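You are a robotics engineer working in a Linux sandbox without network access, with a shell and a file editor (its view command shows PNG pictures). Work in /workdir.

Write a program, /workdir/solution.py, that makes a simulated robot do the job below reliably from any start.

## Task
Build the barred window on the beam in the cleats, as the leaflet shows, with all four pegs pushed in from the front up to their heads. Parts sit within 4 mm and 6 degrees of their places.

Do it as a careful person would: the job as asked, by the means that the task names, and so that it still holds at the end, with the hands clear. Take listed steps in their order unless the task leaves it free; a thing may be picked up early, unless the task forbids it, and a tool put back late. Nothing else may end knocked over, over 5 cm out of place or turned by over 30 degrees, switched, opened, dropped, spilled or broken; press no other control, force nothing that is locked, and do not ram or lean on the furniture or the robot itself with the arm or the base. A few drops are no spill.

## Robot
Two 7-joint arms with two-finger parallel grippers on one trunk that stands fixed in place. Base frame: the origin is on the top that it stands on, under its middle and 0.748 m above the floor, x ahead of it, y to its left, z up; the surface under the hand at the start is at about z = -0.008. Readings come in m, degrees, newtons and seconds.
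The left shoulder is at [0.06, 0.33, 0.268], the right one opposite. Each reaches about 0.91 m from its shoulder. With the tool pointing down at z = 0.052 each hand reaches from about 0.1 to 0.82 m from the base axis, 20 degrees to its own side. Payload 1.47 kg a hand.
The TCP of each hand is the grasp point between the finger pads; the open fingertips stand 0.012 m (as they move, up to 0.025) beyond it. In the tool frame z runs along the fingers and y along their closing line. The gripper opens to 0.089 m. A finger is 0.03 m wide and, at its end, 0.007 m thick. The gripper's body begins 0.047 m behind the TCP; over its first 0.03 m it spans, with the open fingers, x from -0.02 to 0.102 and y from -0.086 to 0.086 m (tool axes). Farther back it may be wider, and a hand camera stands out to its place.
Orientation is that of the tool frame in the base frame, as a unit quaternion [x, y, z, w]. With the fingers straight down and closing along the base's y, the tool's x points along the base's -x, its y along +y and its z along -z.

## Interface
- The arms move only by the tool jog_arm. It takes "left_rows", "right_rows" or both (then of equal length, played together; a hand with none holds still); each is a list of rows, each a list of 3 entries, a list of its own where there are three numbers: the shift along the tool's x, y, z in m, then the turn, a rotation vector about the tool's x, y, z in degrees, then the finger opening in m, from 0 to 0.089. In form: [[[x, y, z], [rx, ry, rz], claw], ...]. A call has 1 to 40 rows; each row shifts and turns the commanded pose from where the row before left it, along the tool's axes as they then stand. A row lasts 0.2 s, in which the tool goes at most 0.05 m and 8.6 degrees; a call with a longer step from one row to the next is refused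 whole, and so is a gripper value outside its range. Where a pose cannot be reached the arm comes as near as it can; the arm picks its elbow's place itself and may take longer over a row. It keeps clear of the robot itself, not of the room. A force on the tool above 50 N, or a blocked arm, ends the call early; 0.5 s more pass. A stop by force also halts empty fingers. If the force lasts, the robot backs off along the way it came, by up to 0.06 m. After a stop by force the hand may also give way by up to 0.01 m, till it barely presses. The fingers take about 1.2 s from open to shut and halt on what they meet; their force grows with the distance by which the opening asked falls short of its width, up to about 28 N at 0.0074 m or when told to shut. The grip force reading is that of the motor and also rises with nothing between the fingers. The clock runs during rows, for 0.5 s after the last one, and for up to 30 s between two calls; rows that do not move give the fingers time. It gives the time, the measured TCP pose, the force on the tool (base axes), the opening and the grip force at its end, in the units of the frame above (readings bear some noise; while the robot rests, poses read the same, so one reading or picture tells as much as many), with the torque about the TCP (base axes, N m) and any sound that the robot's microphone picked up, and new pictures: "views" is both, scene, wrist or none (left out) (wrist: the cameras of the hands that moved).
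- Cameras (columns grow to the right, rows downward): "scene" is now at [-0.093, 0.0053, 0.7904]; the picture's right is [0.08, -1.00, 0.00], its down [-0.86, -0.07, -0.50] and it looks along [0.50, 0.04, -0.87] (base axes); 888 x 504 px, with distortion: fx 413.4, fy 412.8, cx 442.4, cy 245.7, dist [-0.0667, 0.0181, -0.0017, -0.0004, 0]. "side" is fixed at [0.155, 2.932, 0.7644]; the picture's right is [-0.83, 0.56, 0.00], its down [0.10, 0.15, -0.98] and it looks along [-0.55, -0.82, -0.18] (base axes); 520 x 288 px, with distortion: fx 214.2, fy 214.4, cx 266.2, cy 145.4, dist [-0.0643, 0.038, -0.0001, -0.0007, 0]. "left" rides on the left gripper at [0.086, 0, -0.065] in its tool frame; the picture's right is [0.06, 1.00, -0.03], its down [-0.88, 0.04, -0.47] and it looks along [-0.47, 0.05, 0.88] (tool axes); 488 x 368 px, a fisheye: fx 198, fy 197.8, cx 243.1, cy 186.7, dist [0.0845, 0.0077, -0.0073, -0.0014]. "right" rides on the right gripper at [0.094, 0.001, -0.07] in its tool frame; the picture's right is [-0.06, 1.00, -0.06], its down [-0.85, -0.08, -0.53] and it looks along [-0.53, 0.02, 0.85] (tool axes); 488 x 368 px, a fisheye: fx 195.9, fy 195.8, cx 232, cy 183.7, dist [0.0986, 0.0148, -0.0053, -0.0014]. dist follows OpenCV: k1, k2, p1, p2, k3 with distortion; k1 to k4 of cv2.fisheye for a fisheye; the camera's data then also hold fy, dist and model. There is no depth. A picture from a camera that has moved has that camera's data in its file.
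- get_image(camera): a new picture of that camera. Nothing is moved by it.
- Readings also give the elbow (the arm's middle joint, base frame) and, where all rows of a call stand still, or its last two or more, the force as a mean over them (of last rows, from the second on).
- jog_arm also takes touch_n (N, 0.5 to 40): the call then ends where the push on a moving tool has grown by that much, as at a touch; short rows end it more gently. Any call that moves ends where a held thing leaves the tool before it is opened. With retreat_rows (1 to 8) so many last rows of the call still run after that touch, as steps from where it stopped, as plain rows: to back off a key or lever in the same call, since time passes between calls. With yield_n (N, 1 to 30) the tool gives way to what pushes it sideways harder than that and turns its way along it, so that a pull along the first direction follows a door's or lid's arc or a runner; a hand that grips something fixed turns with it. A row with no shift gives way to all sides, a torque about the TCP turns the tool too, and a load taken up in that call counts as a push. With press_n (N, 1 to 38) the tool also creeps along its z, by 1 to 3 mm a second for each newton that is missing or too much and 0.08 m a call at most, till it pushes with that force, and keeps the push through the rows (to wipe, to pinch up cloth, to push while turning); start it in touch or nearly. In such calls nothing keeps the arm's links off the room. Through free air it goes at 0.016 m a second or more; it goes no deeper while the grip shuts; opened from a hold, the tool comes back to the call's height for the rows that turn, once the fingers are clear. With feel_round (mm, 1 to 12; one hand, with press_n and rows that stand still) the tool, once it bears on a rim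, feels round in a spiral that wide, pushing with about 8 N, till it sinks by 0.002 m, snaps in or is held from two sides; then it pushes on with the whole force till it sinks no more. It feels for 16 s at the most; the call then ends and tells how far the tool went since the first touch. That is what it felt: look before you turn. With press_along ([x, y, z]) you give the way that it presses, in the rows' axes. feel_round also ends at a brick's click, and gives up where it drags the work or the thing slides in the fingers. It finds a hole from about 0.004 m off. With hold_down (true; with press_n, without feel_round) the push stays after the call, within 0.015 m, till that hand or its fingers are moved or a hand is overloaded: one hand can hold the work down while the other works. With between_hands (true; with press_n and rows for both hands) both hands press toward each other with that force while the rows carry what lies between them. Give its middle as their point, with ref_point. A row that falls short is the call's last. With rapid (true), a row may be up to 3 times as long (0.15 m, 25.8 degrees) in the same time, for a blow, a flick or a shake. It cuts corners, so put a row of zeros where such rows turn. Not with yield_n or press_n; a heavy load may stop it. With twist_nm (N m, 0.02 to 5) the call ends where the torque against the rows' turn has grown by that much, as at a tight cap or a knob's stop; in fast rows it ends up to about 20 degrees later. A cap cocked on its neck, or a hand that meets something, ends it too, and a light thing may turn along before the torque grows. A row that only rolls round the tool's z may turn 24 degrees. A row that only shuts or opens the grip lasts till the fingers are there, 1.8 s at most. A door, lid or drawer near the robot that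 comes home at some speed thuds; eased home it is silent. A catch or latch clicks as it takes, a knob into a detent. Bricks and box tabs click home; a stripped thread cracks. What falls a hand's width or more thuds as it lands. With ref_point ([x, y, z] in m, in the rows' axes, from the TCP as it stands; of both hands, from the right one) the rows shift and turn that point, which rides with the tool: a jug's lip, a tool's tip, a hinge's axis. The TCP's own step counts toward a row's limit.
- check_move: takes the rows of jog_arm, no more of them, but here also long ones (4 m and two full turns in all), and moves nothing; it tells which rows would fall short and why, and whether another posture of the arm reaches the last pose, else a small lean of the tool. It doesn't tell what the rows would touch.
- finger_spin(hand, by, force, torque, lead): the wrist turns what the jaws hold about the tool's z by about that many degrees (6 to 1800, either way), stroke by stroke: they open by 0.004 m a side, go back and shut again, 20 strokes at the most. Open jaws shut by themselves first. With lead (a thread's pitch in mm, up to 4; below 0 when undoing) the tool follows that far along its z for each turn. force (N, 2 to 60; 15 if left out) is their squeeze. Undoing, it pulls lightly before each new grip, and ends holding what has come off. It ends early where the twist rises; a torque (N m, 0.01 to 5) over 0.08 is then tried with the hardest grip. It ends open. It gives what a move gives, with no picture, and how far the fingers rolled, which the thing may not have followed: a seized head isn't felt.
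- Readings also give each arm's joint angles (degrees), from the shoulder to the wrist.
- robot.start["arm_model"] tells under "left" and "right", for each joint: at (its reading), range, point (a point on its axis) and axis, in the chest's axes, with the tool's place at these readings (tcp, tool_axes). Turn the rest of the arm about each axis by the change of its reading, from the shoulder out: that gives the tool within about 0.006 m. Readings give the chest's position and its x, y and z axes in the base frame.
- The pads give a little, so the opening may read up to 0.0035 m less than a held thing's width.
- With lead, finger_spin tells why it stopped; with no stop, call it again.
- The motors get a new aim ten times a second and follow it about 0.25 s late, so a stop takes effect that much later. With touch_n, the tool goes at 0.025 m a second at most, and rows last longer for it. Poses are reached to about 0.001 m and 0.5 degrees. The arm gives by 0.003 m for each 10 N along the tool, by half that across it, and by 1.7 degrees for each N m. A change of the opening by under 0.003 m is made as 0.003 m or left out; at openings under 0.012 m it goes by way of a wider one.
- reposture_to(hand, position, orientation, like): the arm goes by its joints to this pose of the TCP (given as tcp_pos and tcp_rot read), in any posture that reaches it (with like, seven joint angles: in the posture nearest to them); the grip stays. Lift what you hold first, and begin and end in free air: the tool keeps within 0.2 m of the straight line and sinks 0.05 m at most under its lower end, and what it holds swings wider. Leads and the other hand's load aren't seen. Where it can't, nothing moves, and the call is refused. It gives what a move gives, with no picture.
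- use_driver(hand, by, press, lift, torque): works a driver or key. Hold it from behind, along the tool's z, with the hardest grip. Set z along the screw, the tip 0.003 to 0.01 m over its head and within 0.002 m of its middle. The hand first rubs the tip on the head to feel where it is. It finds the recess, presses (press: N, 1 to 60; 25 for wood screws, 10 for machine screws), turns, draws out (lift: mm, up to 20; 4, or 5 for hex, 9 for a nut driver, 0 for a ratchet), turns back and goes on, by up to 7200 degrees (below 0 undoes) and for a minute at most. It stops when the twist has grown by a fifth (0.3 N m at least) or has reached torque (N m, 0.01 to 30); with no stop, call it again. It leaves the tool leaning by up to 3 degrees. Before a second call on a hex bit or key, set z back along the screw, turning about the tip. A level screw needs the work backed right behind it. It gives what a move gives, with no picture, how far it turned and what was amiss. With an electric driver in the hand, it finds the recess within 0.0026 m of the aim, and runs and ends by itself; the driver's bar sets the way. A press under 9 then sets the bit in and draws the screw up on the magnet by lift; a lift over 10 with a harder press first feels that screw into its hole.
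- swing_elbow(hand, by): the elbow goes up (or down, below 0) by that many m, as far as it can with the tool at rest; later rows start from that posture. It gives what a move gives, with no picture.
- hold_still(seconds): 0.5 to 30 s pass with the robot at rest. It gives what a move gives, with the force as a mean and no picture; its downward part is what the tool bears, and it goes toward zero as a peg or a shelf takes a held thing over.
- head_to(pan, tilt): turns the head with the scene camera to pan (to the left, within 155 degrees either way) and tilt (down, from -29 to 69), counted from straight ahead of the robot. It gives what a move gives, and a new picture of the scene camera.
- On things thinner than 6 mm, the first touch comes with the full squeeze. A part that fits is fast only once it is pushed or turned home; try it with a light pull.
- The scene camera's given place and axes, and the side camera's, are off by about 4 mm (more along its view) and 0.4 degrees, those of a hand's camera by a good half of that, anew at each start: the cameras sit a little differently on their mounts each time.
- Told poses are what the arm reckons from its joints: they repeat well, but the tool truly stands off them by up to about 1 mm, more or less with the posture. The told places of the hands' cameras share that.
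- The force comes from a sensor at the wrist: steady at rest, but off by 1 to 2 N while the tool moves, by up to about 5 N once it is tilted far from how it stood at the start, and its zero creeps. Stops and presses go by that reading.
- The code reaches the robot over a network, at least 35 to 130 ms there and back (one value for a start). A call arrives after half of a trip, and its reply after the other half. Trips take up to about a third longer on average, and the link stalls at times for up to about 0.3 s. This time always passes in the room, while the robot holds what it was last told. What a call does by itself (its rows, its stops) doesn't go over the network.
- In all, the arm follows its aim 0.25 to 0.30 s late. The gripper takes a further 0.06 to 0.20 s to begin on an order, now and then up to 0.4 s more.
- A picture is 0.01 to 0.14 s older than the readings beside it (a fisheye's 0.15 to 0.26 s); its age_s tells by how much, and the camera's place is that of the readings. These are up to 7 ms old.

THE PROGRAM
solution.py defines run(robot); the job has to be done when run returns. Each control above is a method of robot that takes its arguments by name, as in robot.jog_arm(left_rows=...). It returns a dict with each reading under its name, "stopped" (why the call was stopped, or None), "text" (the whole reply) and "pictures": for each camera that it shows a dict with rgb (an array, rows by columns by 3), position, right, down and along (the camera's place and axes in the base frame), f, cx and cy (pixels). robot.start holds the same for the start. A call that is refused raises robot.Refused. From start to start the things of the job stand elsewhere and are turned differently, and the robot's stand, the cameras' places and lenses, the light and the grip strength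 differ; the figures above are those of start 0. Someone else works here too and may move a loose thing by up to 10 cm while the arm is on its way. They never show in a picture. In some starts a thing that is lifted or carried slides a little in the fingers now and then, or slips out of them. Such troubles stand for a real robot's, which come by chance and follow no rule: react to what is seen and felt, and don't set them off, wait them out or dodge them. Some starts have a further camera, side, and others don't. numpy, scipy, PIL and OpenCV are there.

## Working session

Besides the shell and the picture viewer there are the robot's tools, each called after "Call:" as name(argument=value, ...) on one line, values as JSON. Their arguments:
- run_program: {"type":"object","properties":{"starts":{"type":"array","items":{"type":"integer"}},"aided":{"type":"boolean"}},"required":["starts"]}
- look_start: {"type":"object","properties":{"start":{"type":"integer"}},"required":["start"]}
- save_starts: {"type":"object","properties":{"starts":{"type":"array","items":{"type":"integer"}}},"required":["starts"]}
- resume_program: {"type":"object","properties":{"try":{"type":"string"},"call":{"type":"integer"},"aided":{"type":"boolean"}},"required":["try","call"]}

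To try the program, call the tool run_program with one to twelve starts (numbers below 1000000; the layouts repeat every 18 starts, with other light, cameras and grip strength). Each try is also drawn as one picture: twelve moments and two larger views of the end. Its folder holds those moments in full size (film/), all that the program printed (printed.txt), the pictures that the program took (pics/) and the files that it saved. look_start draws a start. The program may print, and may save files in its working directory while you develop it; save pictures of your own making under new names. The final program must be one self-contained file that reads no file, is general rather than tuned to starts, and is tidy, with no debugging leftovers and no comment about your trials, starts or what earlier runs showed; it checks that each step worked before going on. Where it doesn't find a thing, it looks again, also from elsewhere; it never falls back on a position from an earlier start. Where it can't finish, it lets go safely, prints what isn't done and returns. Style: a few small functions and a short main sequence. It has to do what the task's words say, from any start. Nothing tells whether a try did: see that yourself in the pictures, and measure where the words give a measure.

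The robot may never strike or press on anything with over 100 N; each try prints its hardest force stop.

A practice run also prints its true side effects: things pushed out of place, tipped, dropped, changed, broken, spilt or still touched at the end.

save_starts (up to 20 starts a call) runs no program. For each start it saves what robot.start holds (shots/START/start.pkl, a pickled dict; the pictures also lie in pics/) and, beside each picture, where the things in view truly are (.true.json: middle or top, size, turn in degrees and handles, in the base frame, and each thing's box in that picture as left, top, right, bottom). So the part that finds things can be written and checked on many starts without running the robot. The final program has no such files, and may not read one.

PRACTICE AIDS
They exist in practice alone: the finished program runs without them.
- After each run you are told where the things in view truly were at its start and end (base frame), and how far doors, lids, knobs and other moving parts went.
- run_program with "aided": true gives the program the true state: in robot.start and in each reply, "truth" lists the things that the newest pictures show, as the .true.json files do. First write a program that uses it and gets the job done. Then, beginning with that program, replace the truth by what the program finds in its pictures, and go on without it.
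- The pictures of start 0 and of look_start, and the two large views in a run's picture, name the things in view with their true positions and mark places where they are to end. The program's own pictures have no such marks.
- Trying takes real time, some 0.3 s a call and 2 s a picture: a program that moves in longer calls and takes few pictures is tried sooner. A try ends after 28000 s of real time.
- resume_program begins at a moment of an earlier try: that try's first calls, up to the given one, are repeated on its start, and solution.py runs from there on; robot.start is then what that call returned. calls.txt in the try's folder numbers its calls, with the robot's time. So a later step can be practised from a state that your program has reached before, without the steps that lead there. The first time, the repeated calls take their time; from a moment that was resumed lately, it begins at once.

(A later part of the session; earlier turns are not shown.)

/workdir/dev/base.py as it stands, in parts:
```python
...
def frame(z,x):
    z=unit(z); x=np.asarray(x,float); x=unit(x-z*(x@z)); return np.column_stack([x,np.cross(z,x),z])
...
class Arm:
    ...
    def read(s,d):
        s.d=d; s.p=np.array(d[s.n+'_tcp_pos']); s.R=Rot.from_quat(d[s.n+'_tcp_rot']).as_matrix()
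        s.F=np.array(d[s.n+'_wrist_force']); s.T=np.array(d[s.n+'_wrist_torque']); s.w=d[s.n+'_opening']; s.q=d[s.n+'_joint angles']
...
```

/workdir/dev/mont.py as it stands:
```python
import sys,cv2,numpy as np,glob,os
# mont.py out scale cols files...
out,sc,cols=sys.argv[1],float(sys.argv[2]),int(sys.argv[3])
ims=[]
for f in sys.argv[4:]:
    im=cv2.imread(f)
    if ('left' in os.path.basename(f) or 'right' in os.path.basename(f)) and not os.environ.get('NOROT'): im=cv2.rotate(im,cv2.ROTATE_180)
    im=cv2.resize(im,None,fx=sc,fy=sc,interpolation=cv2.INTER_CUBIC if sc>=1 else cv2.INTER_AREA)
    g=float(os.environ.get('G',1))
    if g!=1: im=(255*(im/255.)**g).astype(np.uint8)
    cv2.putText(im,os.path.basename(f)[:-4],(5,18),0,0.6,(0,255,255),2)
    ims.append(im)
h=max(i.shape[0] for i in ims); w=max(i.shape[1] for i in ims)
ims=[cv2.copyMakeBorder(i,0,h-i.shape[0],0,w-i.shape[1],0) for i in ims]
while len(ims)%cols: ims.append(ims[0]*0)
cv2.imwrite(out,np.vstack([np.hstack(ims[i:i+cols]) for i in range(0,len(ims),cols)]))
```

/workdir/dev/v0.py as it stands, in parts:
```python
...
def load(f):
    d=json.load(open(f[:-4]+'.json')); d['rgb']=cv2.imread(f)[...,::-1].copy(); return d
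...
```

```bash
cd /workdir; mkdir -p src; cat > src/a_geom.py <<'E'
"""Builds the barred window: posts, bars, collars and straps, top beam, pegs.

Parts are found by matching edge models to the hand cameras' pictures. Poses are 4x4 matrices in the
base frame. The window's frame lies under the middle of the bottom beam: x to the right along it,
y to the back, z up.
"""
from itertools import product

import cv2
import numpy as np
from scipy.spatial.transform import Rotation

X, Y, Z = np.eye(3)


class Trouble(Exception):
    """A step did not work as planned."""


# ---------------------------------------------------------------- poses and boxes

def unit(v):
    return v / (np.linalg.norm(v, axis=-1, keepdims=True) + 1e-12)


def pose(position=(0, 0, 0), rotation=np.eye(3)):
    position, rotation = np.asarray(position, float), np.asarray(rotation, float)
    out = np.zeros(np.broadcast_shapes(position.shape[:-1], rotation.shape[:-2]) + (4, 4))
    out[..., :3, :3], out[..., :3, 3], out[..., 3, 3] = rotation, position, 1
    return out


def shift(x=0.0, y=0.0, z=0.0):
    return pose((x, y, z))


def turn(axis, degrees):
    return pose(rotation=Rotation.from_rotvec(np.multiply.outer(np.radians(degrees), axis)).as_matrix())


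def twist(v):
    """The pose made of a shift v[:3] and a rotation vector v[3:]."""
    return pose(v[..., :3], Rotation.from_rotvec(v[..., 3:6]).as_matrix())


def inverse(T):
    R = np.swapaxes(T[..., :3, :3], -1, -2)
    return pose(-(R @ T[..., :3, 3:])[..., 0], R)


def carry(T, points):
    return points @ np.swapaxes(T[..., :3, :3], -1, -2) + T[..., None, :3, 3]


def rotvec(R):
    return Rotation.from_matrix(R[..., :3, :3]).as_rotvec()


def apart(A, B):
    """Distance in m and angle in degrees between two poses."""
    return np.linalg.norm(A[:3, 3] - B[:3, 3]), np.degrees(np.linalg.norm(rotvec(inverse(A) @ B)))


def lean(axis):
    """Degrees between a direction and straight up."""
    return np.degrees(np.arccos(np.clip(axis[..., 2], -1, 1)))


def densify(way, step=0.045, angle=8.0):
    """Evenly spaced poses along a way, without its first one."""
    out = []
    for A, B in zip(way, way[1:]):
        distance, degrees = apart(A, B)
        count = int(max(distance / step, degrees / angle)) + 1
        share = np.arange(1, count + 1)[:, None] / count
        out.append(pose(A[:3, 3] + share * (B[:3, 3] - A[:3, 3]),
                        A[:3, :3] @ Rotation.from_rotvec(share * rotvec(inverse(A) @ B)).as_matrix()))
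    return np.concatenate(out)


def box(x, y, z):
    """A box with these spans, as the matrix that maps the cube from -1 to 1 onto it."""
    spans = np.array([x, y, z], float)
    return pose(spans.mean(1), np.diag(np.abs(spans[:, 1] - spans[:, 0]) / 2))


def box_parts(boxes):
    half = np.linalg.norm(boxes[..., :3, :3], axis=-2)
    return boxes[..., :3, 3], boxes[..., :3, :3] / half[..., None, :], half


def clearance(poses, moving, fixed, enough=0.04):
    """For each pose, the least gap (by separating axes) between the boxes riding on it and fixed ones."""
    ca, Ra, ha = box_parts((poses[:, None] @ moving).reshape(-1, 4, 4))
    cb, Rb, hb = box_parts(fixed)
    reach_a, reach_b = (np.abs(Ra) @ ha[..., None])[..., 0], (np.abs(Rb) @ hb[..., None])[..., 0]
    i, j = np.nonzero((np.abs(ca[:, None] - cb) - reach_a[:, None] - reach_b).max(-1) < enough)
    A, B = Ra[i].transpose(0, 2, 1), Rb[j].transpose(0, 2, 1)
    crossed = np.cross(A[:, :, None], B[:, None]).reshape(-1, 9, 3) + 1e-6 * Z
    axes = np.concatenate([A, B, unit(crossed)], 1)
    gaps = (np.abs(axes @ (cb[j] - ca[i])[..., None]) - np.abs(axes @ Ra[i]) @ ha[i][..., None]
            - np.abs(axes @ Rb[j]) @ hb[j][..., None]).max((1, 2), initial=-1)
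    least = np.full(len(poses), enough)
    np.minimum.at(least, i // len(moving), gaps)
    return least


def hidden(eye, points, boxes, slack=0.002):
    """Which points lie behind one of the boxes, as seen from the eye."""
    if not len(boxes):
        return np.zeros(len(points), bool)
    to_cube = np.linalg.inv(boxes)
    origin = carry(to_cube, eye[None])
    ray = carry(to_cube, points) - origin + 1e-12
    low, high = (-1 - origin) / ray, (1 - origin) / ray
    enter, leave = np.minimum(low, high).max(-1), np.maximum(low, high).min(-1)
    end = 1 - slack / np.linalg.norm(points - eye, axis=1)
    return ((enter < leave) & (enter > 0) & (enter < end)).any(0)
E
cat > src/b_kin.py <<'E'


# ---------------------------------------------------------------- arm kinematics

class Chain:
    """Kinematics of one arm, for many postures at once (angles in radians)."""

    def __init__(self, model, chest):
        self.rest = np.radians(model["at"])
        self.low, self.high = np.radians(model["range"]).T
        self.points = carry(chest, np.array(model["point"]))
        self.axes = unit(np.array(model["axis"])) @ chest[:3, :3].T
        self.tool = chest @ pose(model["tcp"], Rotation.from_matrix(np.transpose(model["tool_axes"])).as_matrix())
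        self.shoulder = self.points[0]

    def forward(self, q):
        """The tool's poses, and a point on each joint's axis with that axis."""
        T, points, axes = np.tile(np.eye(4), (len(q), 1, 1)), [], []
        for point, axis, angle in zip(self.points, self.axes, (q - self.rest).T):
            points.append(T[:, :3, :3] @ point + T[:, :3, 3])
            axes.append(T[:, :3, :3] @ axis)
            R = Rotation.from_rotvec(angle[:, None] * axis).as_matrix()
            T = T @ pose(point - R @ point, R)
        return T @ self.tool, np.stack(points, 1), np.stack(axes, 1)

    def strain(self, q):
        """How awkward postures are: joints near their ends, the elbow swung out or stretched."""
        room = np.minimum(q - self.low, self.high - q)
        return ((np.maximum(0, 1 - room / 0.4) ** 2).sum(-1) + 0.5 * q[..., 2] ** 2 + 0.05 * q[..., 4] ** 2
                + np.maximum(0, 1 - (q[..., 3] - 0.4) / 0.5) ** 2)

    def solve(self, q, goals, rounds, relax=0.0):
        """Damped least-squares steps toward the goals; gives the postures and how far they miss."""
        low, high = self.low + 0.06, self.high - 0.06
        for left in range(rounds, -1, -1):
            T, points, axes = self.forward(q)
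            error = np.hstack([goals[..., :3, 3] - T[:, :3, 3], 0.25 * rotvec(goals @ inverse(T))])
            if not left:
                return q, np.linalg.norm(error, axis=1)
            J = np.concatenate([np.cross(axes, T[:, None, :3, 3] - points), 0.25 * axes], 2).transpose(0, 2, 1)
            wish = np.zeros_like(q)
            if relax and left > 4:
                slope = (self.strain(q[:, None] + 1e-3 * np.eye(7)) - self.strain(q)[:, None]) / 1e-3
                wish = np.clip(-relax * slope, -0.2, 0.2)
            for _ in range(2):
                rest = error[..., None] - J @ wish[..., None]
                step = wish + (J.transpose(0, 2, 1) @ np.linalg.solve(
                    J @ J.transpose(0, 2, 1) + 1e-4 * np.eye(6), rest))[..., 0]
                J = J * ~(((q <= low) & (step < 0)) | ((q >= high) & (step > 0)))[:, None]
            q = np.clip(q + step / np.maximum(1, np.abs(step).max(1, keepdims=True) / 0.4), low, high)

    def postures(self, goals):
        """For each goal, easy postures with the wrist wound either way, and their strain (inf: no reach)."""
        away = goals[:, :3, 3] - 0.25 * goals[:, :3, 2] - self.shoulder
        seeds = np.tile(np.radians([0.0, -10, 0, 110, 0, 70, 0]), (len(goals), 2, 1))
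        seeds[..., 0] = (np.arctan2(away[:, 1], away[:, 0]) * np.sign(self.axes[0, 2]))[:, None]
        seeds[..., 6] = np.radians([-100, 100])
        q, miss = self.solve(seeds.reshape(-1, 7), np.repeat(goals, 2, 0), 26, relax=0.25)
        return q.reshape(-1, 2, 7), np.where(miss < 0.001, self.strain(q), np.inf).reshape(-1, 2)

    def follow(self, q, way):
        """The postures along a way from posture q, or None where the arm would fall short."""
        trail = [q[None]]
        for goal in densify(way, 0.05, 12):
            q, miss = self.solve(trail[-1], goal, 3)
            if miss[0] > 0.002:
                return None
            trail.append(q)
        return np.concatenate(trail)
E
cat > tmp/t.py <<'E'
exec(open('src/a_geom.py').read()+open('src/b_kin.py').read())
import pickle,time,re
np.set_printoptions(precision=3,suppress=True,linewidth=160)
d=pickle.load(open('shots/12/start.pkl','rb'))
chest=pose(d['chest position'],np.transpose(d['chest axes']))
C={h:Chain(d['arm_model'][h],chest) for h in ('left','right')}
last={}
for f in ('runs/003_start12/printed.txt',):
  for l in open(f):
    m=re.match(r'(left|right) go \[(.*?)\].* q (\[.*?\])',l)
    if not m: continue
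    h=m[1]; q=np.radians(eval(m[3])); T=C[h].forward(q[None])[0][0]
    if h in last:
        t=time.time(); tr=C[h].follow(last[h][0],[last[h][1],T]); t=time.time()-t
        print(h,(T[:3,3]-np.array(m[2].split(),float))*1000,np.degrees(q),None if tr is None else np.degrees(tr[-1]-q).round(0),round(t,3))
    last[h]=q,T
DOWN=turn(Y,180)
G=np.array([shift(0.35,y,0.2)@turn(Z,a)@DOWN for y in (0.5,0.33,0,-0.3) for a in (-45,0,45)])
t=time.time(); q,s=C['left'].postures(G); print(time.time()-t)
for g,a,b in zip(G,q,s): print(g[:3,3],np.degrees(a).round(0).tolist(),b)
t=time.time(); q,s=C['left'].postures(np.tile(G,(30,1,1))); print(time.time()-t)
E
python3 tmp/t.py
```

```text
left [ 0.358  1.34  -0.497] [  41.    17.8  -30.9   90.7    8.3   64.  -156. ] [-0. -0.  0.  0. -0. -0.  0.] 0.009
left [ 0.994  1.311 -0.07 ] [  40.9   39.2  -23.4   57.7   10.9   75.7 -143.2] [ 1.  0. -2. -0.  2.  0. -1.] 0.005
left [-1.138  0.464 -0.068] [  50.    31.1  -24.8   87.7   10.    54.3 -140.8] [-1. -0.  1.  0. -1. -0.  0.] 0.004
left [-0.156  0.215 -0.056] [  46.2   13.3  -30.7  113.     6.5   45.8 -152.3] [-0. -0.  0.  0. -0. -0.  0.] 0.006
left [ 0.036 -0.347 -1.028] [  54.2  -34.8  -16.7  145.2  -10.3   68.5 -123.6] [ 1. -0. -1. -0. -1.  0.  1.] 0.007
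left [-1.61   1.98   0.535] [  55.    12.8  -38.   131.1   27.1   72.5 -164.4] [ 4.  1. -5. -0.  1.  1. -1.] 0.005
left [ 1.134  0.658 -1.038] [  55.8  -22.9  -24.9  165.7  -15.8   36.4 -122.8] [ 1. -0. -1. -0. -1.  0.  1.] 0.005
left [-0.096  0.478 -0.458] [  67.     4.1  -19.9  140.     2.3   36.7 -122.8] [ 2.  0. -2. -0.  0.  0. -0.] 0.005
left [-0.329  1.614  0.102] [  52.9  -10.7  -29.8  155.2   -9.2   34.1 -136.8] [ 2. -0. -2. -0. -1.  0.  1.] 0.006
left [ 0.33  -0.241  1.125] [  63.4  -25.1  -12.6  167.8   -9.1   37.3 -108.7] [-1.  0.  1.  0.  1. -0. -1.] 0.01
left [-0.67  -0.735 -0.465] [  64.6  -13.4  -14.1  169.8   -7.9   23.3 -109.7] [ 0. -0. -0. -0. -0.  0.  0.] 0.001
left [ 0.534  1.558 -0.29 ] [  63.4  -43.6   -8.8  149.3   -6.2   73.7 -109.2] [ 1. -0. -1. -0. -0.  0.  0.] 0.006
left [ 0.459 -0.781  1.705] [  46.9  -56.9  -37.   146.8  -30.5   85.  -140.4] [-0.  0.  0.  0.  0. -0. -0.] 0.007
left [0.142 0.562 0.136] [  45.4  -56.6  -41.4  153.4  -34.5   78.  -140. ] [ 0. -0. -0. -0. -0.  0.  0.] 0.001
left [-0.394  0.584 -0.375] [  48.2  -56.3  -33.5  139.4  -27.5   91.6 -141.2] [-0.  0.  0.  0.  0. -0. -0.] 0.003
right [ 0.534 -0.044  0.182] [ 111.8  -33.   -91.3  105.1  -33.9   76.5 -151. ] [ 0.  1. -1.  0.  1. -1. -1.] 0.005
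right [-0.793  0.709 -0.58 ] [ 117.4  -44.5 -110.5  117.8  -51.8   56.4 -145.4] [ 1.  1. -1.  0.  1. -1. -1.] 0.005
right [-0.105  1.045  0.716] [  69.5  -38.5  -75.1  148.6  -48.2   54.4 -148.5] [-1.  1.  0.  0.  1. -1. -1.] 0.005
right [-0.463 -0.092  0.502] [  82.5  -32.7  -93.7  149.9  -54.1   42.2 -145.8] [ 0.  0. -0.  0.  0. -0. -0.] 0.003
right [-0.874  0.549  0.061] [  69.   -38.3  -75.1  148.8  -47.7   53.9 -149.2] [-1.  1.  1.  0.  1. -1. -1.] 0.003
right [ 0.845 -0.497 10.149] [  82.6  -32.8  -94.1  149.8  -54.1   41.8 -146.6] [ 0.  1. -0.  0.  1. -1. -0.] 0.003
right [-0.711  2.041  0.375] [  61.9  -45.1  -57.1  141.2  -38.9   71.7 -151.4] [-1.  1.  1.  0.  1. -1. -1.] 0.005
0.014521360397338867
[0.35 0.5  0.2 ] [[95.0, -113.0, -41.0, 132.0, -70.0, 145.0, -172.0], [-30.0, -24.0, 0.0, 145.0, 0.0, 59.0, 105.0]] [inf  0.]
[0.35 0.5  0.2 ] [[55.0, -75.0, -61.0, 139.0, -58.0, 96.0, -159.0], [-31.0, -24.0, 1.0, 145.0, 0.0, 59.0, 149.0]] [0.718 0.   ]
[0.35 0.5  0.2 ] [[-11.0, -26.0, -18.0, 145.0, -9.0, 60.0, -158.0], [-83.0, -37.0, 47.0, 144.0, 29.0, 66.0, 170.0]] [0.111 0.967]
[0.35 0.33 0.2 ] [[92.0, -96.0, -54.0, 145.0, -62.0, 115.0, -164.0], [-0.0, -35.0, 0.0, 153.0, 0.0, 62.0, 135.0]] [0.762 0.   ]
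[0.35 0.33 0.2 ] [[29.0, -39.0, -26.0, 152.0, -17.0, 65.0, -164.0], [-28.0, -39.0, 26.0, 152.0, 17.0, 65.0, 164.0]] [0.39  0.396]
[0.35 0.33 0.2 ] [[1.0, -35.0, -0.0, 153.0, -0.0, 62.0, -135.0], [-92.0, -96.0, 54.0, 145.0, 62.0, 115.0, 164.0]] [0.    0.768]
[0.35 0.   0.2 ] [[103.0, -6.0, -52.0, 126.0, -6.0, 58.0, -172.0], [-34.0, -21.0, 77.0, 125.0, 23.0, 62.0, 166.0]] [1.143 1.264]
[0.35 0.   0.2 ] [[49.0, -4.0, -0.0, 126.0, -0.0, 58.0, -131.0], [-79.0, -113.0, 45.0, 118.0, 92.0, 140.0, 172.0]] [ 0. inf]
[0.35 0.   0.2 ] [[49.0, -4.0, 0.0, 126.0, 0.0, 58.0, -86.0], [-79.0, -113.0, 41.0, 123.0, 78.0, 148.0, 172.0]] [ 0. inf]
[ 0.35 -0.3   0.2 ] [[62.0, 56.0, 10.0, 38.0, -8.0, 87.0, -157.0], [98.0, 73.0, -91.0, 51.0, 76.0, 99.0, 172.0]] [0.291   inf]
[ 0.35 -0.3   0.2 ] [[65.0, 56.0, -0.0, 38.0, 0.0, 86.0, -115.0], [108.0, 90.0, -115.0, 62.0, 97.0, 111.0, 172.0]] [0.224   inf]
[ 0.35 -0.3   0.2 ] [[65.0, 56.0, -0.0, 38.0, 0.0, 86.0, -70.0], [65.0, 56.0, 1.0, 38.0, -0.0, 86.0, -70.0]] [0.226 0.226]
0.1456291675567627
```

```bash
cd /workdir; cat > dev/arm0.py <<'E'
DOWN=turn(Y,180)
np.set_printoptions(precision=4,suppress=True,linewidth=160)
class Arm:
    def __init__(s,robot,name):
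        s.r=robot; s.n=name; d=robot.start; s.read(d); s.claw=s.w if s.w>0.06 else s.w; s.aim=s.T.copy()
        s.chain=Chain(d['arm_model'][name],pose(d['chest position'],np.transpose(d['chest axes'])))
        c=d['pictures'].get(name) or robot.get_image(camera=name)['pictures'][name]
        s.mount=inverse(s.T)@pose(c['position'],Rotation.from_matrix(np.column_stack([c['right'],c['down'],c['along']])).as_matrix())
        s.claw=min(s.claw,0.089)
    def read(s,d):
        s.d=d; s.T=pose(d[s.n+'_tcp_pos'],Rotation.from_quat(d[s.n+'_tcp_rot']).as_matrix())
        s.F=np.array(d[s.n+'_wrist_force']); s.M=np.array(d[s.n+'_wrist_torque']); s.w=d[s.n+'_opening']; s.q=np.radians(d[s.n+'_joint angles'])
    def log(s,tag):
        d=s.d; known=('left_','right_','time_s','chest','head pan','left joints allow','right joints allow')
        print(s.n,tag,s.aim[:3,3],'err',((s.T-s.aim)[:3,3]*1000).round(1),round(apart(s.T,s.aim)[1],2),'F',s.F,'M',s.M,'w',s.w,'q',np.degrees(s.q).round(0),d['time_s'],[l for l in d['text'].split('\n') if not l.startswith(known)])
    def go(s,*way,step=0.045,wait=0,**k):
        P=densify([s.aim,*way],step); D=inverse(np.concatenate([s.aim[None],P[:-1]]))@P
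        if 'views' in k: wait=2
        rows=[[d[:3,3].tolist(),np.degrees(rotvec(d)).tolist(),s.claw] for d in D]+[[[0,0,0],[0,0,0],s.claw]]*wait
        d=s.r.jog_arm(**{s.n+'_rows':rows},**k); s.read(d); s.aim=P[-1]; s.log('go')
        if d['stopped'] or apart(s.T,s.aim)[0]>0.004 or apart(s.T,s.aim)[1]>2: s.aim=s.T
        return d
    def jump(s,T):
        q,c=s.chain.postures(T[None]); q=q[0,np.argmin(c[0]+0.05*np.abs(q[0,:,6]-s.q[6]))]
        try: s.read(s.r.reposture_to(hand=s.n,position=T[:3,3].tolist(),orientation=Rotation.from_matrix(T[:3,:3]).as_quat().tolist(),like=np.degrees(q).tolist()))
        except s.r.Refused as e: print('REFUSED',e,c); return False
        s.aim=T; s.log('jump %s %s'%(np.degrees(q).round(0),c[0])); return True
    def grip(s,w):
        s.claw=w; d=s.r.jog_arm(**{s.n+'_rows':[[[0,0,0],[0,0,0],w]]}); s.read(d); s.log('grip %s %s'%(w,d[s.n+'_gripper_force'])); return d
    def view(s,target,along,dist,down=(0,0,1)):
        along=unit(np.array(along,float)); y=np.array(down,float); y=unit(y-along*(y@along))
        return pose(np.array(target)-along*dist,np.column_stack([np.cross(y,along),y,along]))@inverse(s.mount)
    def pic(s): return s.r.get_image(camera=s.n)
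    def up(s,z): return s.go(shift(z=z-s.aim[2,3])@s.aim)
    def visit(s,T,high=0.3,pic=True):
        if s.aim[2,3]<high-0.01: s.up(high)
        if s.jump(shift(z=max(0,high-T[2,3]))@T): s.go(T,**({'views':'wrist'} if pic else {}))
E
cat src/a_geom.py src/b_kin.py dev/arm0.py > solution.py; cat >> solution.py <<'E'
def run(robot):
    L=Arm(robot,'left'); R=Arm(robot,'right')
    W=shift(0.3241,0.0419,0)@turn(Z,12.3-90)
    D=turn(Z,90)@DOWN
    at=lambda x,y,z,yaw=12.3:shift(x,y,z)@turn(Z,yaw)@DOWN
    R.jump(at(0.35,-0.5,0.35,-40))
    L.visit(at(0.26,0.125,0.035))
    L.visit(at(0.222,0.13,0.035,100),0.12)
    L.visit(at(0.52,0.235,0.05),0.12)
    L.up(0.3)
    L.grip(0.03)
    L.visit(at(0.323,0.355,0.178,42))
    L.grip(0)
    L.go(at(0.323,0.355,0.38,42),views='wrist')
    L.go(at(0.30,0.0,0.42,0),views='wrist')
    R.visit(R.view([0.30,0.0,0.25],[0.34,0.94,-0.3],0.25),0.35)
    R.up(0.35); R.jump(at(0.35,-0.4,0.35,-40))
    L.go(at(0.323,0.355,0.42,42))
    L.go(at(0.323,0.355,0.225,42),views='wrist')
    L.go(at(0.323,0.355,0.176,42),touch_n=10,views='wrist')
    L.grip(0.03)
    L.up(0.3)
    for az,el in ((-6,0.05),(39,0.3),(84,0.05),(-6,2)):
        R.visit(R.view([0.423,-0.196,0.185],[np.cos(np.radians(az)),np.sin(np.radians(az)),-el],0.15),0.33)
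    R.up(0.35); R.jump(at(0.35,-0.4,0.35,-40))
    L.grip(0.08)
    L.visit(at(0.424,0.051,0.035,100))
    L.grip(0)
    L.go(at(0.424,0.051,0.45,100),views='wrist')
    R.visit(R.view([0.44,-0.08,0.42],[0.5,0.3,0.6],0.2),0.3)
    R.jump(at(0.25,-0.4,0.35,-40))
    L.go(at(0.424,0.051,0.05,100))
    L.go(at(0.424,0.051,0.03,100),touch_n=5)
    L.grip(0.08)
    L.up(0.3)
    # fingers as seen by the other hand
    L.jump(at(0.35,0.05,0.4,0))
    R.jump(R.view([0.35,0.05,0.43],[0,1,0],0.3))
    R.pic()
    L.grip(0.02); L.go(at(0.35,0.05,0.4,90)); R.pic()
    L.grip(0.089); R.pic()
    L.go(at(0.9,0.05,0.4,90))
    L.go(at(0.35,0.05,0.4,90))
E
```

```text
(no output)
```

Call:
run_program(starts=[12], aided=true)

```text
start 12: the program ran to its end; ended at 129 s after 60 calls; force stops 0; side effects: none; picture: runs/006_start12/film.png
truly, at the start (base frame, m): teak window post middle [0.423, -0.196, 0.102], turned -6.0 degrees; teak window post middle [0.561, -0.289, 0.017], turned 109.0 degrees; grey window bar middle [0.185, 0.395, 0.097], turned 31.0 degrees; grey window bar middle [0.247, 0.409, 0.097], turned 9.0 degrees; grey window bar middle [0.309, 0.422, 0.097], turned -34.0 degrees; grey window bar middle [0.199, 0.329, 0.097], turned 77.0 degrees; grey window bar middle [0.261, 0.342, 0.097], turned 57.0 degrees; grey window bar middle [0.323, 0.355, 0.097], turned -174.0 degrees; black bar collar middle [0.294, -0.26, 0.021], turned -47.0 degrees; black bar collar middle [0.26, -0.103, 0.021], turned 91.0 degrees; black tie strap middle [0.451, 0.22, 0.016], turned 108.0 degrees; black bar collar middle [0.16, -0.373, 0.012], turned 17.0 degrees; black bar collar middle [0.406, -0.361, 0.021], turned 139.0 degrees; black tie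 strap middle [0.515, -0.066, 0.016], turned -75.0 degrees; teak top beam middle [0.424, 0.051, 0.019], turned 100.0 degrees; bamboo peg middle [0.222, 0.118, 0.007], turned -83.0 degrees
truly, at the end (base frame, m): teak window post middle [0.423, -0.196, 0.102], turned -6.0 degrees; teak window post middle [0.561, -0.289, 0.017], turned 109.0 degrees; grey window bar middle [0.185, 0.395, 0.097], turned 31.0 degrees; grey window bar middle [0.247, 0.409, 0.097], turned 9.0 degrees; grey window bar middle [0.309, 0.422, 0.097], turned -34.0 degrees; grey window bar middle [0.199, 0.329, 0.097], turned 77.0 degrees; grey window bar middle [0.261, 0.342, 0.097], turned 57.0 degrees; grey window bar middle [0.323, 0.355, 0.097], turned -176.0 degrees; black bar collar middle [0.294, -0.26, 0.021], turned -47.0 degrees; black bar collar middle [0.26, -0.103, 0.021], turned 91.0 degrees; black tie strap middle [0.451, 0.22, 0.016], turned 108.0 degrees; black bar collar middle [0.16, -0.373, 0.012], turned 17.0 degrees; black bar collar middle [0.406, -0.361, 0.021], turned 139.0 degrees; black tie strap middle [0.515, -0.066, 0.016], turned -75.0 degrees; teak top beam middle [0.424, 0.051, 0.019], turned 100.0 degrees; bamboo peg middle [0.222, 0.118, 0.007], turned -83.0 degrees
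.5 []
right go [ 0.3539 -0.1289  0.3779] err [ 0.   0.  -0.1] 0.11 F [-0.9  0.4 -0.2] M [ 0.04  0.   -0.11] w 0.089 q [  31.  -67.   12.  177. -160.   37.   -9.] 98.7 []
right jump [  -8.  -54.   -6.  138.   -5.   97. -153.] [0.0065 0.1254] [ 0.25 -0.4   0.35] err [ 0.1 -0.1  0.1] 0.21 F [ 0.2  0.  -0.3] M [ 0.    0.02 -0.01] w 0.089 q [  -8.  -54.   -6.  138.   -5.   97. -152.] 103.0 []
left go [0.424 0.051 0.05 ] err [ 0.5 -0.4  0.3] 0.22 F [ 0.  -0.1 -4.1] M [0.01 0.   0.  ] w 0.0486 q [ 38.  15.  -0. 131.   0.  34. -43.] 105.4 []
left go [0.424 0.051 0.03 ] err [ 0.  -0.2  8.8] 0.22 F [-0.8  0.6 -1.4] M [-0.17  0.01 -0.07] w 0.0486 q [ 37.  17.   0. 131.   0.  32. -43.] 106.8 ["stopped in row 1 (left hand): the force on the tool changed by as much as was asked; the commanded pose now lies on the row's line, as far along as the tool got"]
left grip 0.08 0.0 [0.424  0.0508 0.0388] err [ 0.   0.  -0.1] 0.16 F [0.4 0.  0.1] M [ 0.    0.05 -0.01] w 0.0797 q [ 37.  17.   0. 131.   0.  32. -43.] 108.2 []
left go [0.424  0.0508 0.3   ] err [-1.2 -0.4 -0.4] 0.23 F [ 0.3 -0.1 -0.1] M [ 0.02  0.05 -0.01] w 0.0797 q [ 36.  -4.   2. 110.   0.  74. -43.] 110.1 []
left jump [  44.  -13.   -0.  102.   -0.   91. -136.] [0.     0.2782] [0.35 0.05 0.4 ] err [-0.4 -0.1  0.4] 0.34 F [0.2 0.1 0.1] M [-0.02  0.03 -0.01] w 0.0797 q [  43.  -13.    1.  102.   -0.   91. -136.] 112.7 []
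right jump [  1. -41.  -5. 132.  58.  87.  86.] [   inf 0.0539] [ 0.3476 -0.1492  0.4717] err [-0.1  0.2  0.2] 0.23 F [-0.4  0.4  0. ] M [-0.02 -0.03 -0.05] w 0.089 q [  0. -41.  -4. 132.  58.  88.  86.] 118.1 []
left grip 0.02 0.1 [0.35 0.05 0.4 ] err [-0.1 -0.1  0.2] 0.28 F [0.2 0.  0.2] M [0.01 0.03 0.  ] w 0.0198 q [  43.  -13.    1.  102.   -0.   91. -136.] 120.0 []
left go [0.35 0.05 0.4 ] err [-0.4  0.  -0.5] 0.14 F [ 0.2 -0.3  0.1] M [ 0.03  0.03 -0.01] w 0.0198 q [ 34. -13.   9. 102.   2.  91. -48.] 123.0 []
left grip 0.089 0.1 [0.35 0.05 0.4 ] err [-0.2 -0.1 -0.4] 0.11 F [ 0.3 -0.2  0.2] M [ 0.03  0.05 -0.01] w 0.0883 q [ 34. -13.   9. 102.   2.  91. -48.] 124.9 []
left go [0.9  0.05 0.4 ] err [-305.1    0.4   -0.7] 0.11 F [ 0.4 -0.1 -0.1] M [ 0.02  0.07 -0.01] w 0.0883 q [ 27.  45.   2.  21.  -2. 114. -62.] 126.9 ['left hand out of reach, approached as far as the arm can: row 6 (row 6: the arm is stretched; short by 0.01 m and 0.0 degrees)']
left go [0.35 0.05 0.4 ] err [-1.   0.3  0.6] 0.11 F [0.3 0.  0.4] M [-0.01  0.05  0.  ] w 0.0883 q [ 34. -13.   9. 102.   2.  91. -48.] 129.2 []
```

```bash
cd /workdir; D=$(ls -d runs/* | tail -1); echo $D; sed -e 's/M \[[^]]*\]//' -e 's/  */ /g' $D/printed.txt | cut -c1-330; ls $D/pics/*.png | xargs -n1 basename | tr '\n' ' '
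```

```text
runs/006_start12
right jump [ -4. -30. -20. 123. -10. 86. -160.] [0.1896 0.6601] [ 0.35 -0.5 0.35] err [ 0. -0.4 -0.1] 0.26 F [0. 0. 0.1] w 0.089 q [ -4. -30. -20. 123. -10. 86. -160.] 2.5 []
left jump [ 46. -38. -0. 138. -0. 80. -122.] [0. 0.4633] [0.26 0.125 0.3 ] err [-0.5 0. -0.2] 0.29 F [ 0. -0.1 0. ] w 0.089 q [ 47. -38. -1. 139. -0. 80. -122.] 4.4 []
left go [0.26 0.125 0.035] err [-0.3 0.2 -0.2] 0.27 F [0.1 0.2 0.2] w 0.089 q [ 47. -10. -2. 166. -1. 23. -122.] 6.6 []
left go [0.26 0.125 0.12 ] err [-0.1 0. 0.4] 0.35 F [ 0.2 -0.2 0.2] w 0.089 q [ 47. -28. -2. 162. -1. 45. -121.] 7.6 []
left jump [ 50. -35. 1. 167. 1. 48. -30.] [0.1479 0.1491] [0.222 0.13 0.12 ] err [ 0.3 -0.2 0. ] 0.27 F [0.6 0. 0.2] w 0.089 q [ 49. -35. 2. 167. 1. 48. -30.] 10.2 []
left go [0.222 0.13 0.035] err [ 0. -0.1 0.2] 0.23 F [-0.8 -0.4 0.6] w 0.089 q [ 49. -16. 3. 172. 1. 24. -30.] 11.6 []
left go [0.222 0.13 0.12 ] err [0.1 0.1 0. ] 0.26 F [ 0.3 -0.1 0. ] w 0.089 q [ 49. -35. 2. 167. 2. 48. -30.] 12.7 []
left jump [ 7. 8. 5. 126. -1. 46. -155.] [0.0227 1.713 ] [0.52 0.235 0.12 ] err [ 0.2 -0.1 -0.4] 0.24 F [ 0.1 -0.3 0. ] w 0.089 q [ 6. 8. 6. 126. -1. 46. -155.] 15.9 []
left go [0.52 0.235 0.05 ] err [-0.2 0. 0. ] 0.27 F [0.2 0.1 0. ] w 0.089 q [ 6. 17. 6. 128. -3. 35. -154.] 17.3 []
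left go [0.52 0.235 0.3 ] err [-0.7 0. -0.2] 0.27 F [ 0.3 0. -0.1] w 0.089 q [ 5. -2. 7. 107. 0. 75. -156.] 19.1 []
left grip 0.03 0.0 [0.52 0.235 0.3 ] err [-0.2 0.1 0.4] 0.24 F [ 0. -0.1 0.1] w 0.0294 q [ 5. -2. 7. 107. 0. 75. -156.] 20.7 []
left jump [ -4. -43. -1. 141. -1. 82. -143.] [0.0001 0.2631] [0.323 0.355 0.3 ] err [-0.6 0.5 0.3] 0.2 F [ 0.1 -0.1 0.1] w 0.0294 q [ -5. -43. -0. 141. -0. 82. -143.] 22.6 []
left go [0.323 0.355 0.178] err [-0.3 0.2 -0.4] 0.28 F [0.1 0. 0.1] w 0.0294 q [ -6. -40. 0. 160. -0. 60. -144.] 24.2 []
left grip 0 27.7 [0.323 0.355 0.178] err [-0.3 0.2 -0.5] 0.28 F [ 0.2 -0.2 0.1] w 0.0115 q [ -6. -40. 0. 160. -0. 60. -144.] 25.6 []
left go [0.323 0.355 0.38 ] err [-0.2 -0.2 0.1] 0.28 F [ 0.2 -0.1 -1.5] w 0.0115 q [ -4. -40. -0. 126. -0. 94. -143.] 27.6 []
left go [0.3 0. 0.42] err [-0.4 -0.3 -0.1] 0.28 F [ 0.1 -0.1 -1.5] w 0.0115 q [ 12. -14. 35. 97. 8. 95. -133.] 30.2 []
right jump [ 26. -76. 4. 162. 33. 59. 130.] [0.39 0.0495] [ 0.2532 -0.1223 0.35 ] err [0.2 0.1 0.2] 0.25 F [-0.5 0.3 -0.1] w 0.089 q [ 27. -76. 3. 162. 32. 59. 131.] 36.7 []
right go [ 0.2532 -0.1223 0.3328] err [0.1 0. 0.1] 0.18 F [-0.4 0.4 0.1] w 0.089 q [ 27. -77. 4. 165. 32. 57. 130.] 37.9 []
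right go [ 0.2532 -0.1223 0.35 ] err [ 0.2 0.3 -0.2] 0.18 F [-0.4 0.4 -0.1] w 0.089 q [ 27. -76. 3. 162. 32. 59. 131.] 38.8 []
right jump [ -11. -35. -2. 128. -1. 87. -152.] [0.0008 0.2858] [ 0.35 -0.4 0.35] err [ 0.8 -0.4 0.1] 0.35 F [0.2 0. 0. ] w 0.089 q [ -8. -35. -4. 128. -2. 87. -151.] 45.1 []
left go [0.323 0.355 0.42 ] err [0.1 0.2 0.2] 0.15 F [ 0. -0.3 -1.6] w 0.0115 q [ -5. -37. -0. 118. -0. 100. -143.] 47.3 []
left go [0.323 0.355 0.225] err [0.1 0.2 0.1] 0.13 F [ 0.1 0. -1.4] w 0.0115 q [ -5. -43. -1. 153. -0. 70. -143.] 49.3 []
left go [0.323 0.355 0.176] err [0.1 0.2 1.2] 0.13 F [-0.4 0.3 2.9] w 0.0115 q [ -5. -40. -0. 160. -0. 60. -143.] 52.2 []
left grip 0.03 0.0 [0.323 0.355 0.176] err [-0.4 0.1 -0.1] 0.13 F [0.1 0.1 0.3] w 0.0294 q [ -5. -40. -0. 160. -0. 60. -143.] 53.5 []
left go [0.323 0.355 0.3 ] err [-0.1 0.2 -0.7] 0.13 F [ 0.1 -0.2 -0.1] w 0.0294 q [ -5. -43. -0. 141. -0. 82. -143.] 54.7 []
right jump [ 46. -54. 1. 161. -61. 54. -96.] [0.0696 inf] [ 0.3764 -0.1887 0.33 ] err [-0.2 0.1 0. ] 0.16 F [-0.5 0.1 -0.2] w 0.089 q [ 47. -54. 1. 161. -61. 55. -96.] 56.6 []
right go [ 0.3764 -0.1887 0.2291] err [-0.4 -0.6 -0.4] 0.23 F [-0.5 0. -0.2] w 0.089 q [ 41. -46. 3. 170. -75. 44. -76.] 58.2 []
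right go [ 0.3764 -0.1887 0.33 ] err [-0.4 -0.1 -0.3] 0.31 F [-0.4 0.4 -0.3] w 0.089 q [ 47. -54. 1. 161. -61. 55. -96.] 59.5 []
right jump [ 10. -57. 3. 161. 27. 37. 138.] [0.4255 0.0283] [ 0.3942 -0.2163 0.33 ] err [ 0. -0. -0.3] 0.22 F [-0.8 0.8 -0.8] w 0.089 q [ 8. -58. 5. 161. 30. 38. 136.] 64.8 []
right go [ 0.3942 -0.2163 0.2391] err [-0.5 -0.2 -0.1] 0.06 F [-0.4 0.2 -0.2] w 0.089 q [ 17. -52. 2. 173. 37. 19. 129.] 66.4 []
right go [ 0.3942 -0.2163 0.33 ] err [0.1 0.1 0.7] 0.21 F [-0.2 0.3 -0.1] w 0.089 q [ 9. -57. 4. 161. 30. 38. 136.] 67.6 []
right jump [-16. -26. -3. 139. 56. 83. 62.] [ inf 0.05] [ 0.4157 -0.2426 0.33 ] err [ 0.2 -0.1 0.1] 0.16 F [-0.5 0.5 0. ] w 0.089 q [-15. -26. -4. 140. 56. 82. 63.] 69.9 []
right go [ 0.4157 -0.2426 0.2291] err [-0.4 -0.1 -0.4] 0.22 F [-0.4 0.4 0.1] w 0.089 q [-14. -18. -3. 148. 60. 73. 48.] 71.5 []
right go [ 0.4157 -0.2426 0.33 ] err [-0.4 -0.1 -0.2] 0.42 F [-0.4 0.4 0. ] w 0.089 q [-14. -26. -4. 140. 56. 82. 63.] 72.7 []
right jump [ 24. -11. -3. 111. -3. 84. -153.] [0.0052 0.4517] [ 0.4384 -0.1952 0.33 ] err [-0.5 0. 0.3] 0.33 F [ 0.1 -0.1 -0.2] w 0.089 q [ 23. -12. -2. 112. -3. 84. -154.] 77.7 []
right go [ 0.4384 -0.1952 0.2477] err [-0.4 -0.1 -0.6] 0.07 F [ 0.1 0. -0.1] w 0.089 q [ 23. -10. -2. 124. -3. 71. -153.] 79.1 []
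right go [ 0.4384 -0.1952 0.35 ] err [-0.3 0. -0.3] 0.08 F [ 0. 0.1 -0.2] w 0.089 q [ 23. -11. -2. 108. -3. 88. -154.] 80.3 []
right jump [ -11. -35. -2. 128. -1. 87. -152.] [0.0008 0.2858] [ 0.35 -0.4 0.35] err [-0.9 -0.5 0.1] 0.35 F [-0.2 0.1 0. ] w 0.089 q [ -8. -35. -4. 128. -2. 87. -152.] 81.8 []
left grip 0.08 0.1 [0.323 0.355 0.3 ] err [ 0.3 -0.2 -0.2] 0.2 F [ 0.3 -0.1 0.2] w 0.08 q [ -5. -43. -0. 141. -0. 82. -143.] 83.4 []
left jump [ 37. -4. 0. 109. 0. 74. -43.] [0. 0.0001] [0.424 0.051 0.3 ] err [-0.2 -0.4 -0.2] 0.22 F [0.2 0.1 0.4] w 0.08 q [ 36. -4. 1. 110. 0. 74. -43.] 86.2 []
left go [0.424 0.051 0.035] err [ 0.3 0.1 -0.2] 0.22 F [0.2 0. 0.2] w 0.08 q [ 38. 17. -0. 131. 0. 32. -43.] 88.4 []
left grip 0 27.6 [0.424 0.051 0.035] err [-0.3 0.1 -0.4] 0.29 F [-1.4 0.8 1.2] w 0.0486 q [ 38. 17. -0. 131. 1. 32. -43.] 90.6 []
left go [0.424 0.051 0.45 ] err [-0.6 0. -0.4] 0.41 F [ 0.2 0.1 -4.4] w 0.0486 q [ 36. 1. 2. 78. 0. 100. -43.] 93.6 []
right jump [ 31. -67. 12. 178. -160. 37. -9.] [1.2377 inf] [ 0.3539 -0.1289 0.3779] err [-0.2 0.1 -0.5] 0.21 F [-1. 0.4 -0.3] w 0.089 q [ 31. -67. 12. 178. -160. 37. -9.] 97.5 []
right go [ 0.3539 -0.1289 0.3779] err [ 0. 0. -0.1] 0.11 F [-0.9 0.4 -0.2] w 0.089 q [ 31. -67. 12. 177. -160. 37. -9.] 98.7 []
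right jump [ -8. -54. -6. 138. -5. 97. -153.] [0.0065 0.1254] [ 0.25 -0.4 0.35] err [ 0.1 -0.1 0.1] 0.21 F [ 0.2 0. -0.3] w 0.089 q [ -8. -54. -6. 138. -5. 97. -152.] 103.0 []
left go [0.424 0.051 0.05 ] err [ 0.5 -0.4 0.3] 0.22 F [ 0. -0.1 -4.1] w 0.0486 q [ 38. 15. -0. 131. 0. 34. -43.] 105.4 []
left go [0.424 0.051 0.03 ] err [ 0. -0.2 8.8] 0.22 F [-0.8 0.6 -1.4] w 0.0486 q [ 37. 17. 0. 131. 0. 32. -43.] 106.8 ["stopped in row 1 (left hand): the force on the tool changed by as much as was asked; the commanded pose now lies on the row's line, as far along as the tool got"]
left grip 0.08 0.0 [0.424 0.0508 0.0388] err [ 0. 0. -0.1] 0.16 F [0.4 0. 0.1] w 0.0797 q [ 37. 17. 0. 131. 0. 32. -43.] 108.2 []
left go [0.424 0.0508 0.3 ] err [-1.2 -0.4 -0.4] 0.23 F [ 0.3 -0.1 -0.1] w 0.0797 q [ 36. -4. 2. 110. 0. 74. -43.] 110.1 []
left jump [ 44. -13. -0. 102. -0. 91. -136.] [0. 0.2782] [0.35 0.05 0.4 ] err [-0.4 -0.1 0.4] 0.34 F [0.2 0.1 0.1] w 0.0797 q [ 43. -13. 1. 102. -0. 91. -136.] 112.7 []
right jump [ 1. -41. -5. 132. 58. 87. 86.] [ inf 0.0539] [ 0.3476 -0.1492 0.4717] err [-0.1 0.2 0.2] 0.23 F [-0.4 0.4 0. ] w 0.089 q [ 0. -41. -4. 132. 58. 88. 86.] 118.1 []
left grip 0.02 0.1 [0.35 0.05 0.4 ] err [-0.1 -0.1 0.2] 0.28 F [0.2 0. 0.2] w 0.0198 q [ 43. -13. 1. 102. -0. 91. -136.] 120.0 []
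left go [0.35 0.05 0.4 ] err [-0.4 0. -0.5] 0.14 F [ 0.2 -0.3 0.1] w 0.0198 q [ 34. -13. 9. 102. 2. 91. -48.] 123.0 []
left grip 0.089 0.1 [0.35 0.05 0.4 ] err [-0.2 -0.1 -0.4] 0.11 F [ 0.3 -0.2 0.2] w 0.0883 q [ 34. -13. 9. 102. 2. 91. -48.] 124.9 []
left go [0.9 0.05 0.4 ] err [-305.1 0.4 -0.7] 0.11 F [ 0.4 -0.1 -0.1] w 0.0883 q [ 27. 45. 2. 21. -2. 114. -62.] 126.9 ['left hand out of reach, approached as far as the arm can: row 6 (row 6: the arm is stretched; short by 0.01 m and 0.0 degrees)']
left go [0.35 0.05 0.4 ] err [-1. 0.3 0.6] 0.11 F [0.3 0. 0.4] w 0.0883 q [ 34. -13. 9. 102. 2. 91. -48.] 129.2 []
000_left.png 000_right.png 000_scene.png 000_side.png 003_left.png 007_left.png 011_left.png 017_left.png 019_left.png 021_left.png 024_right.png 029_left.png 030_left.png 035_right.png 040_right.png 044_right.png 048_right.png 054_left.png 057_left.png 060_right.png 071_right.png 074_right.png 077_right.png 
```

```bash
cd /workdir; P=runs/006_start12/pics; G=0.75 python3 dev/mont.py tmp/a.png 1.3 3 $P/0{19,29}_left.png $P/0{24,35,44,60,71,74,77}_right.png
```

```text
(no output)
```

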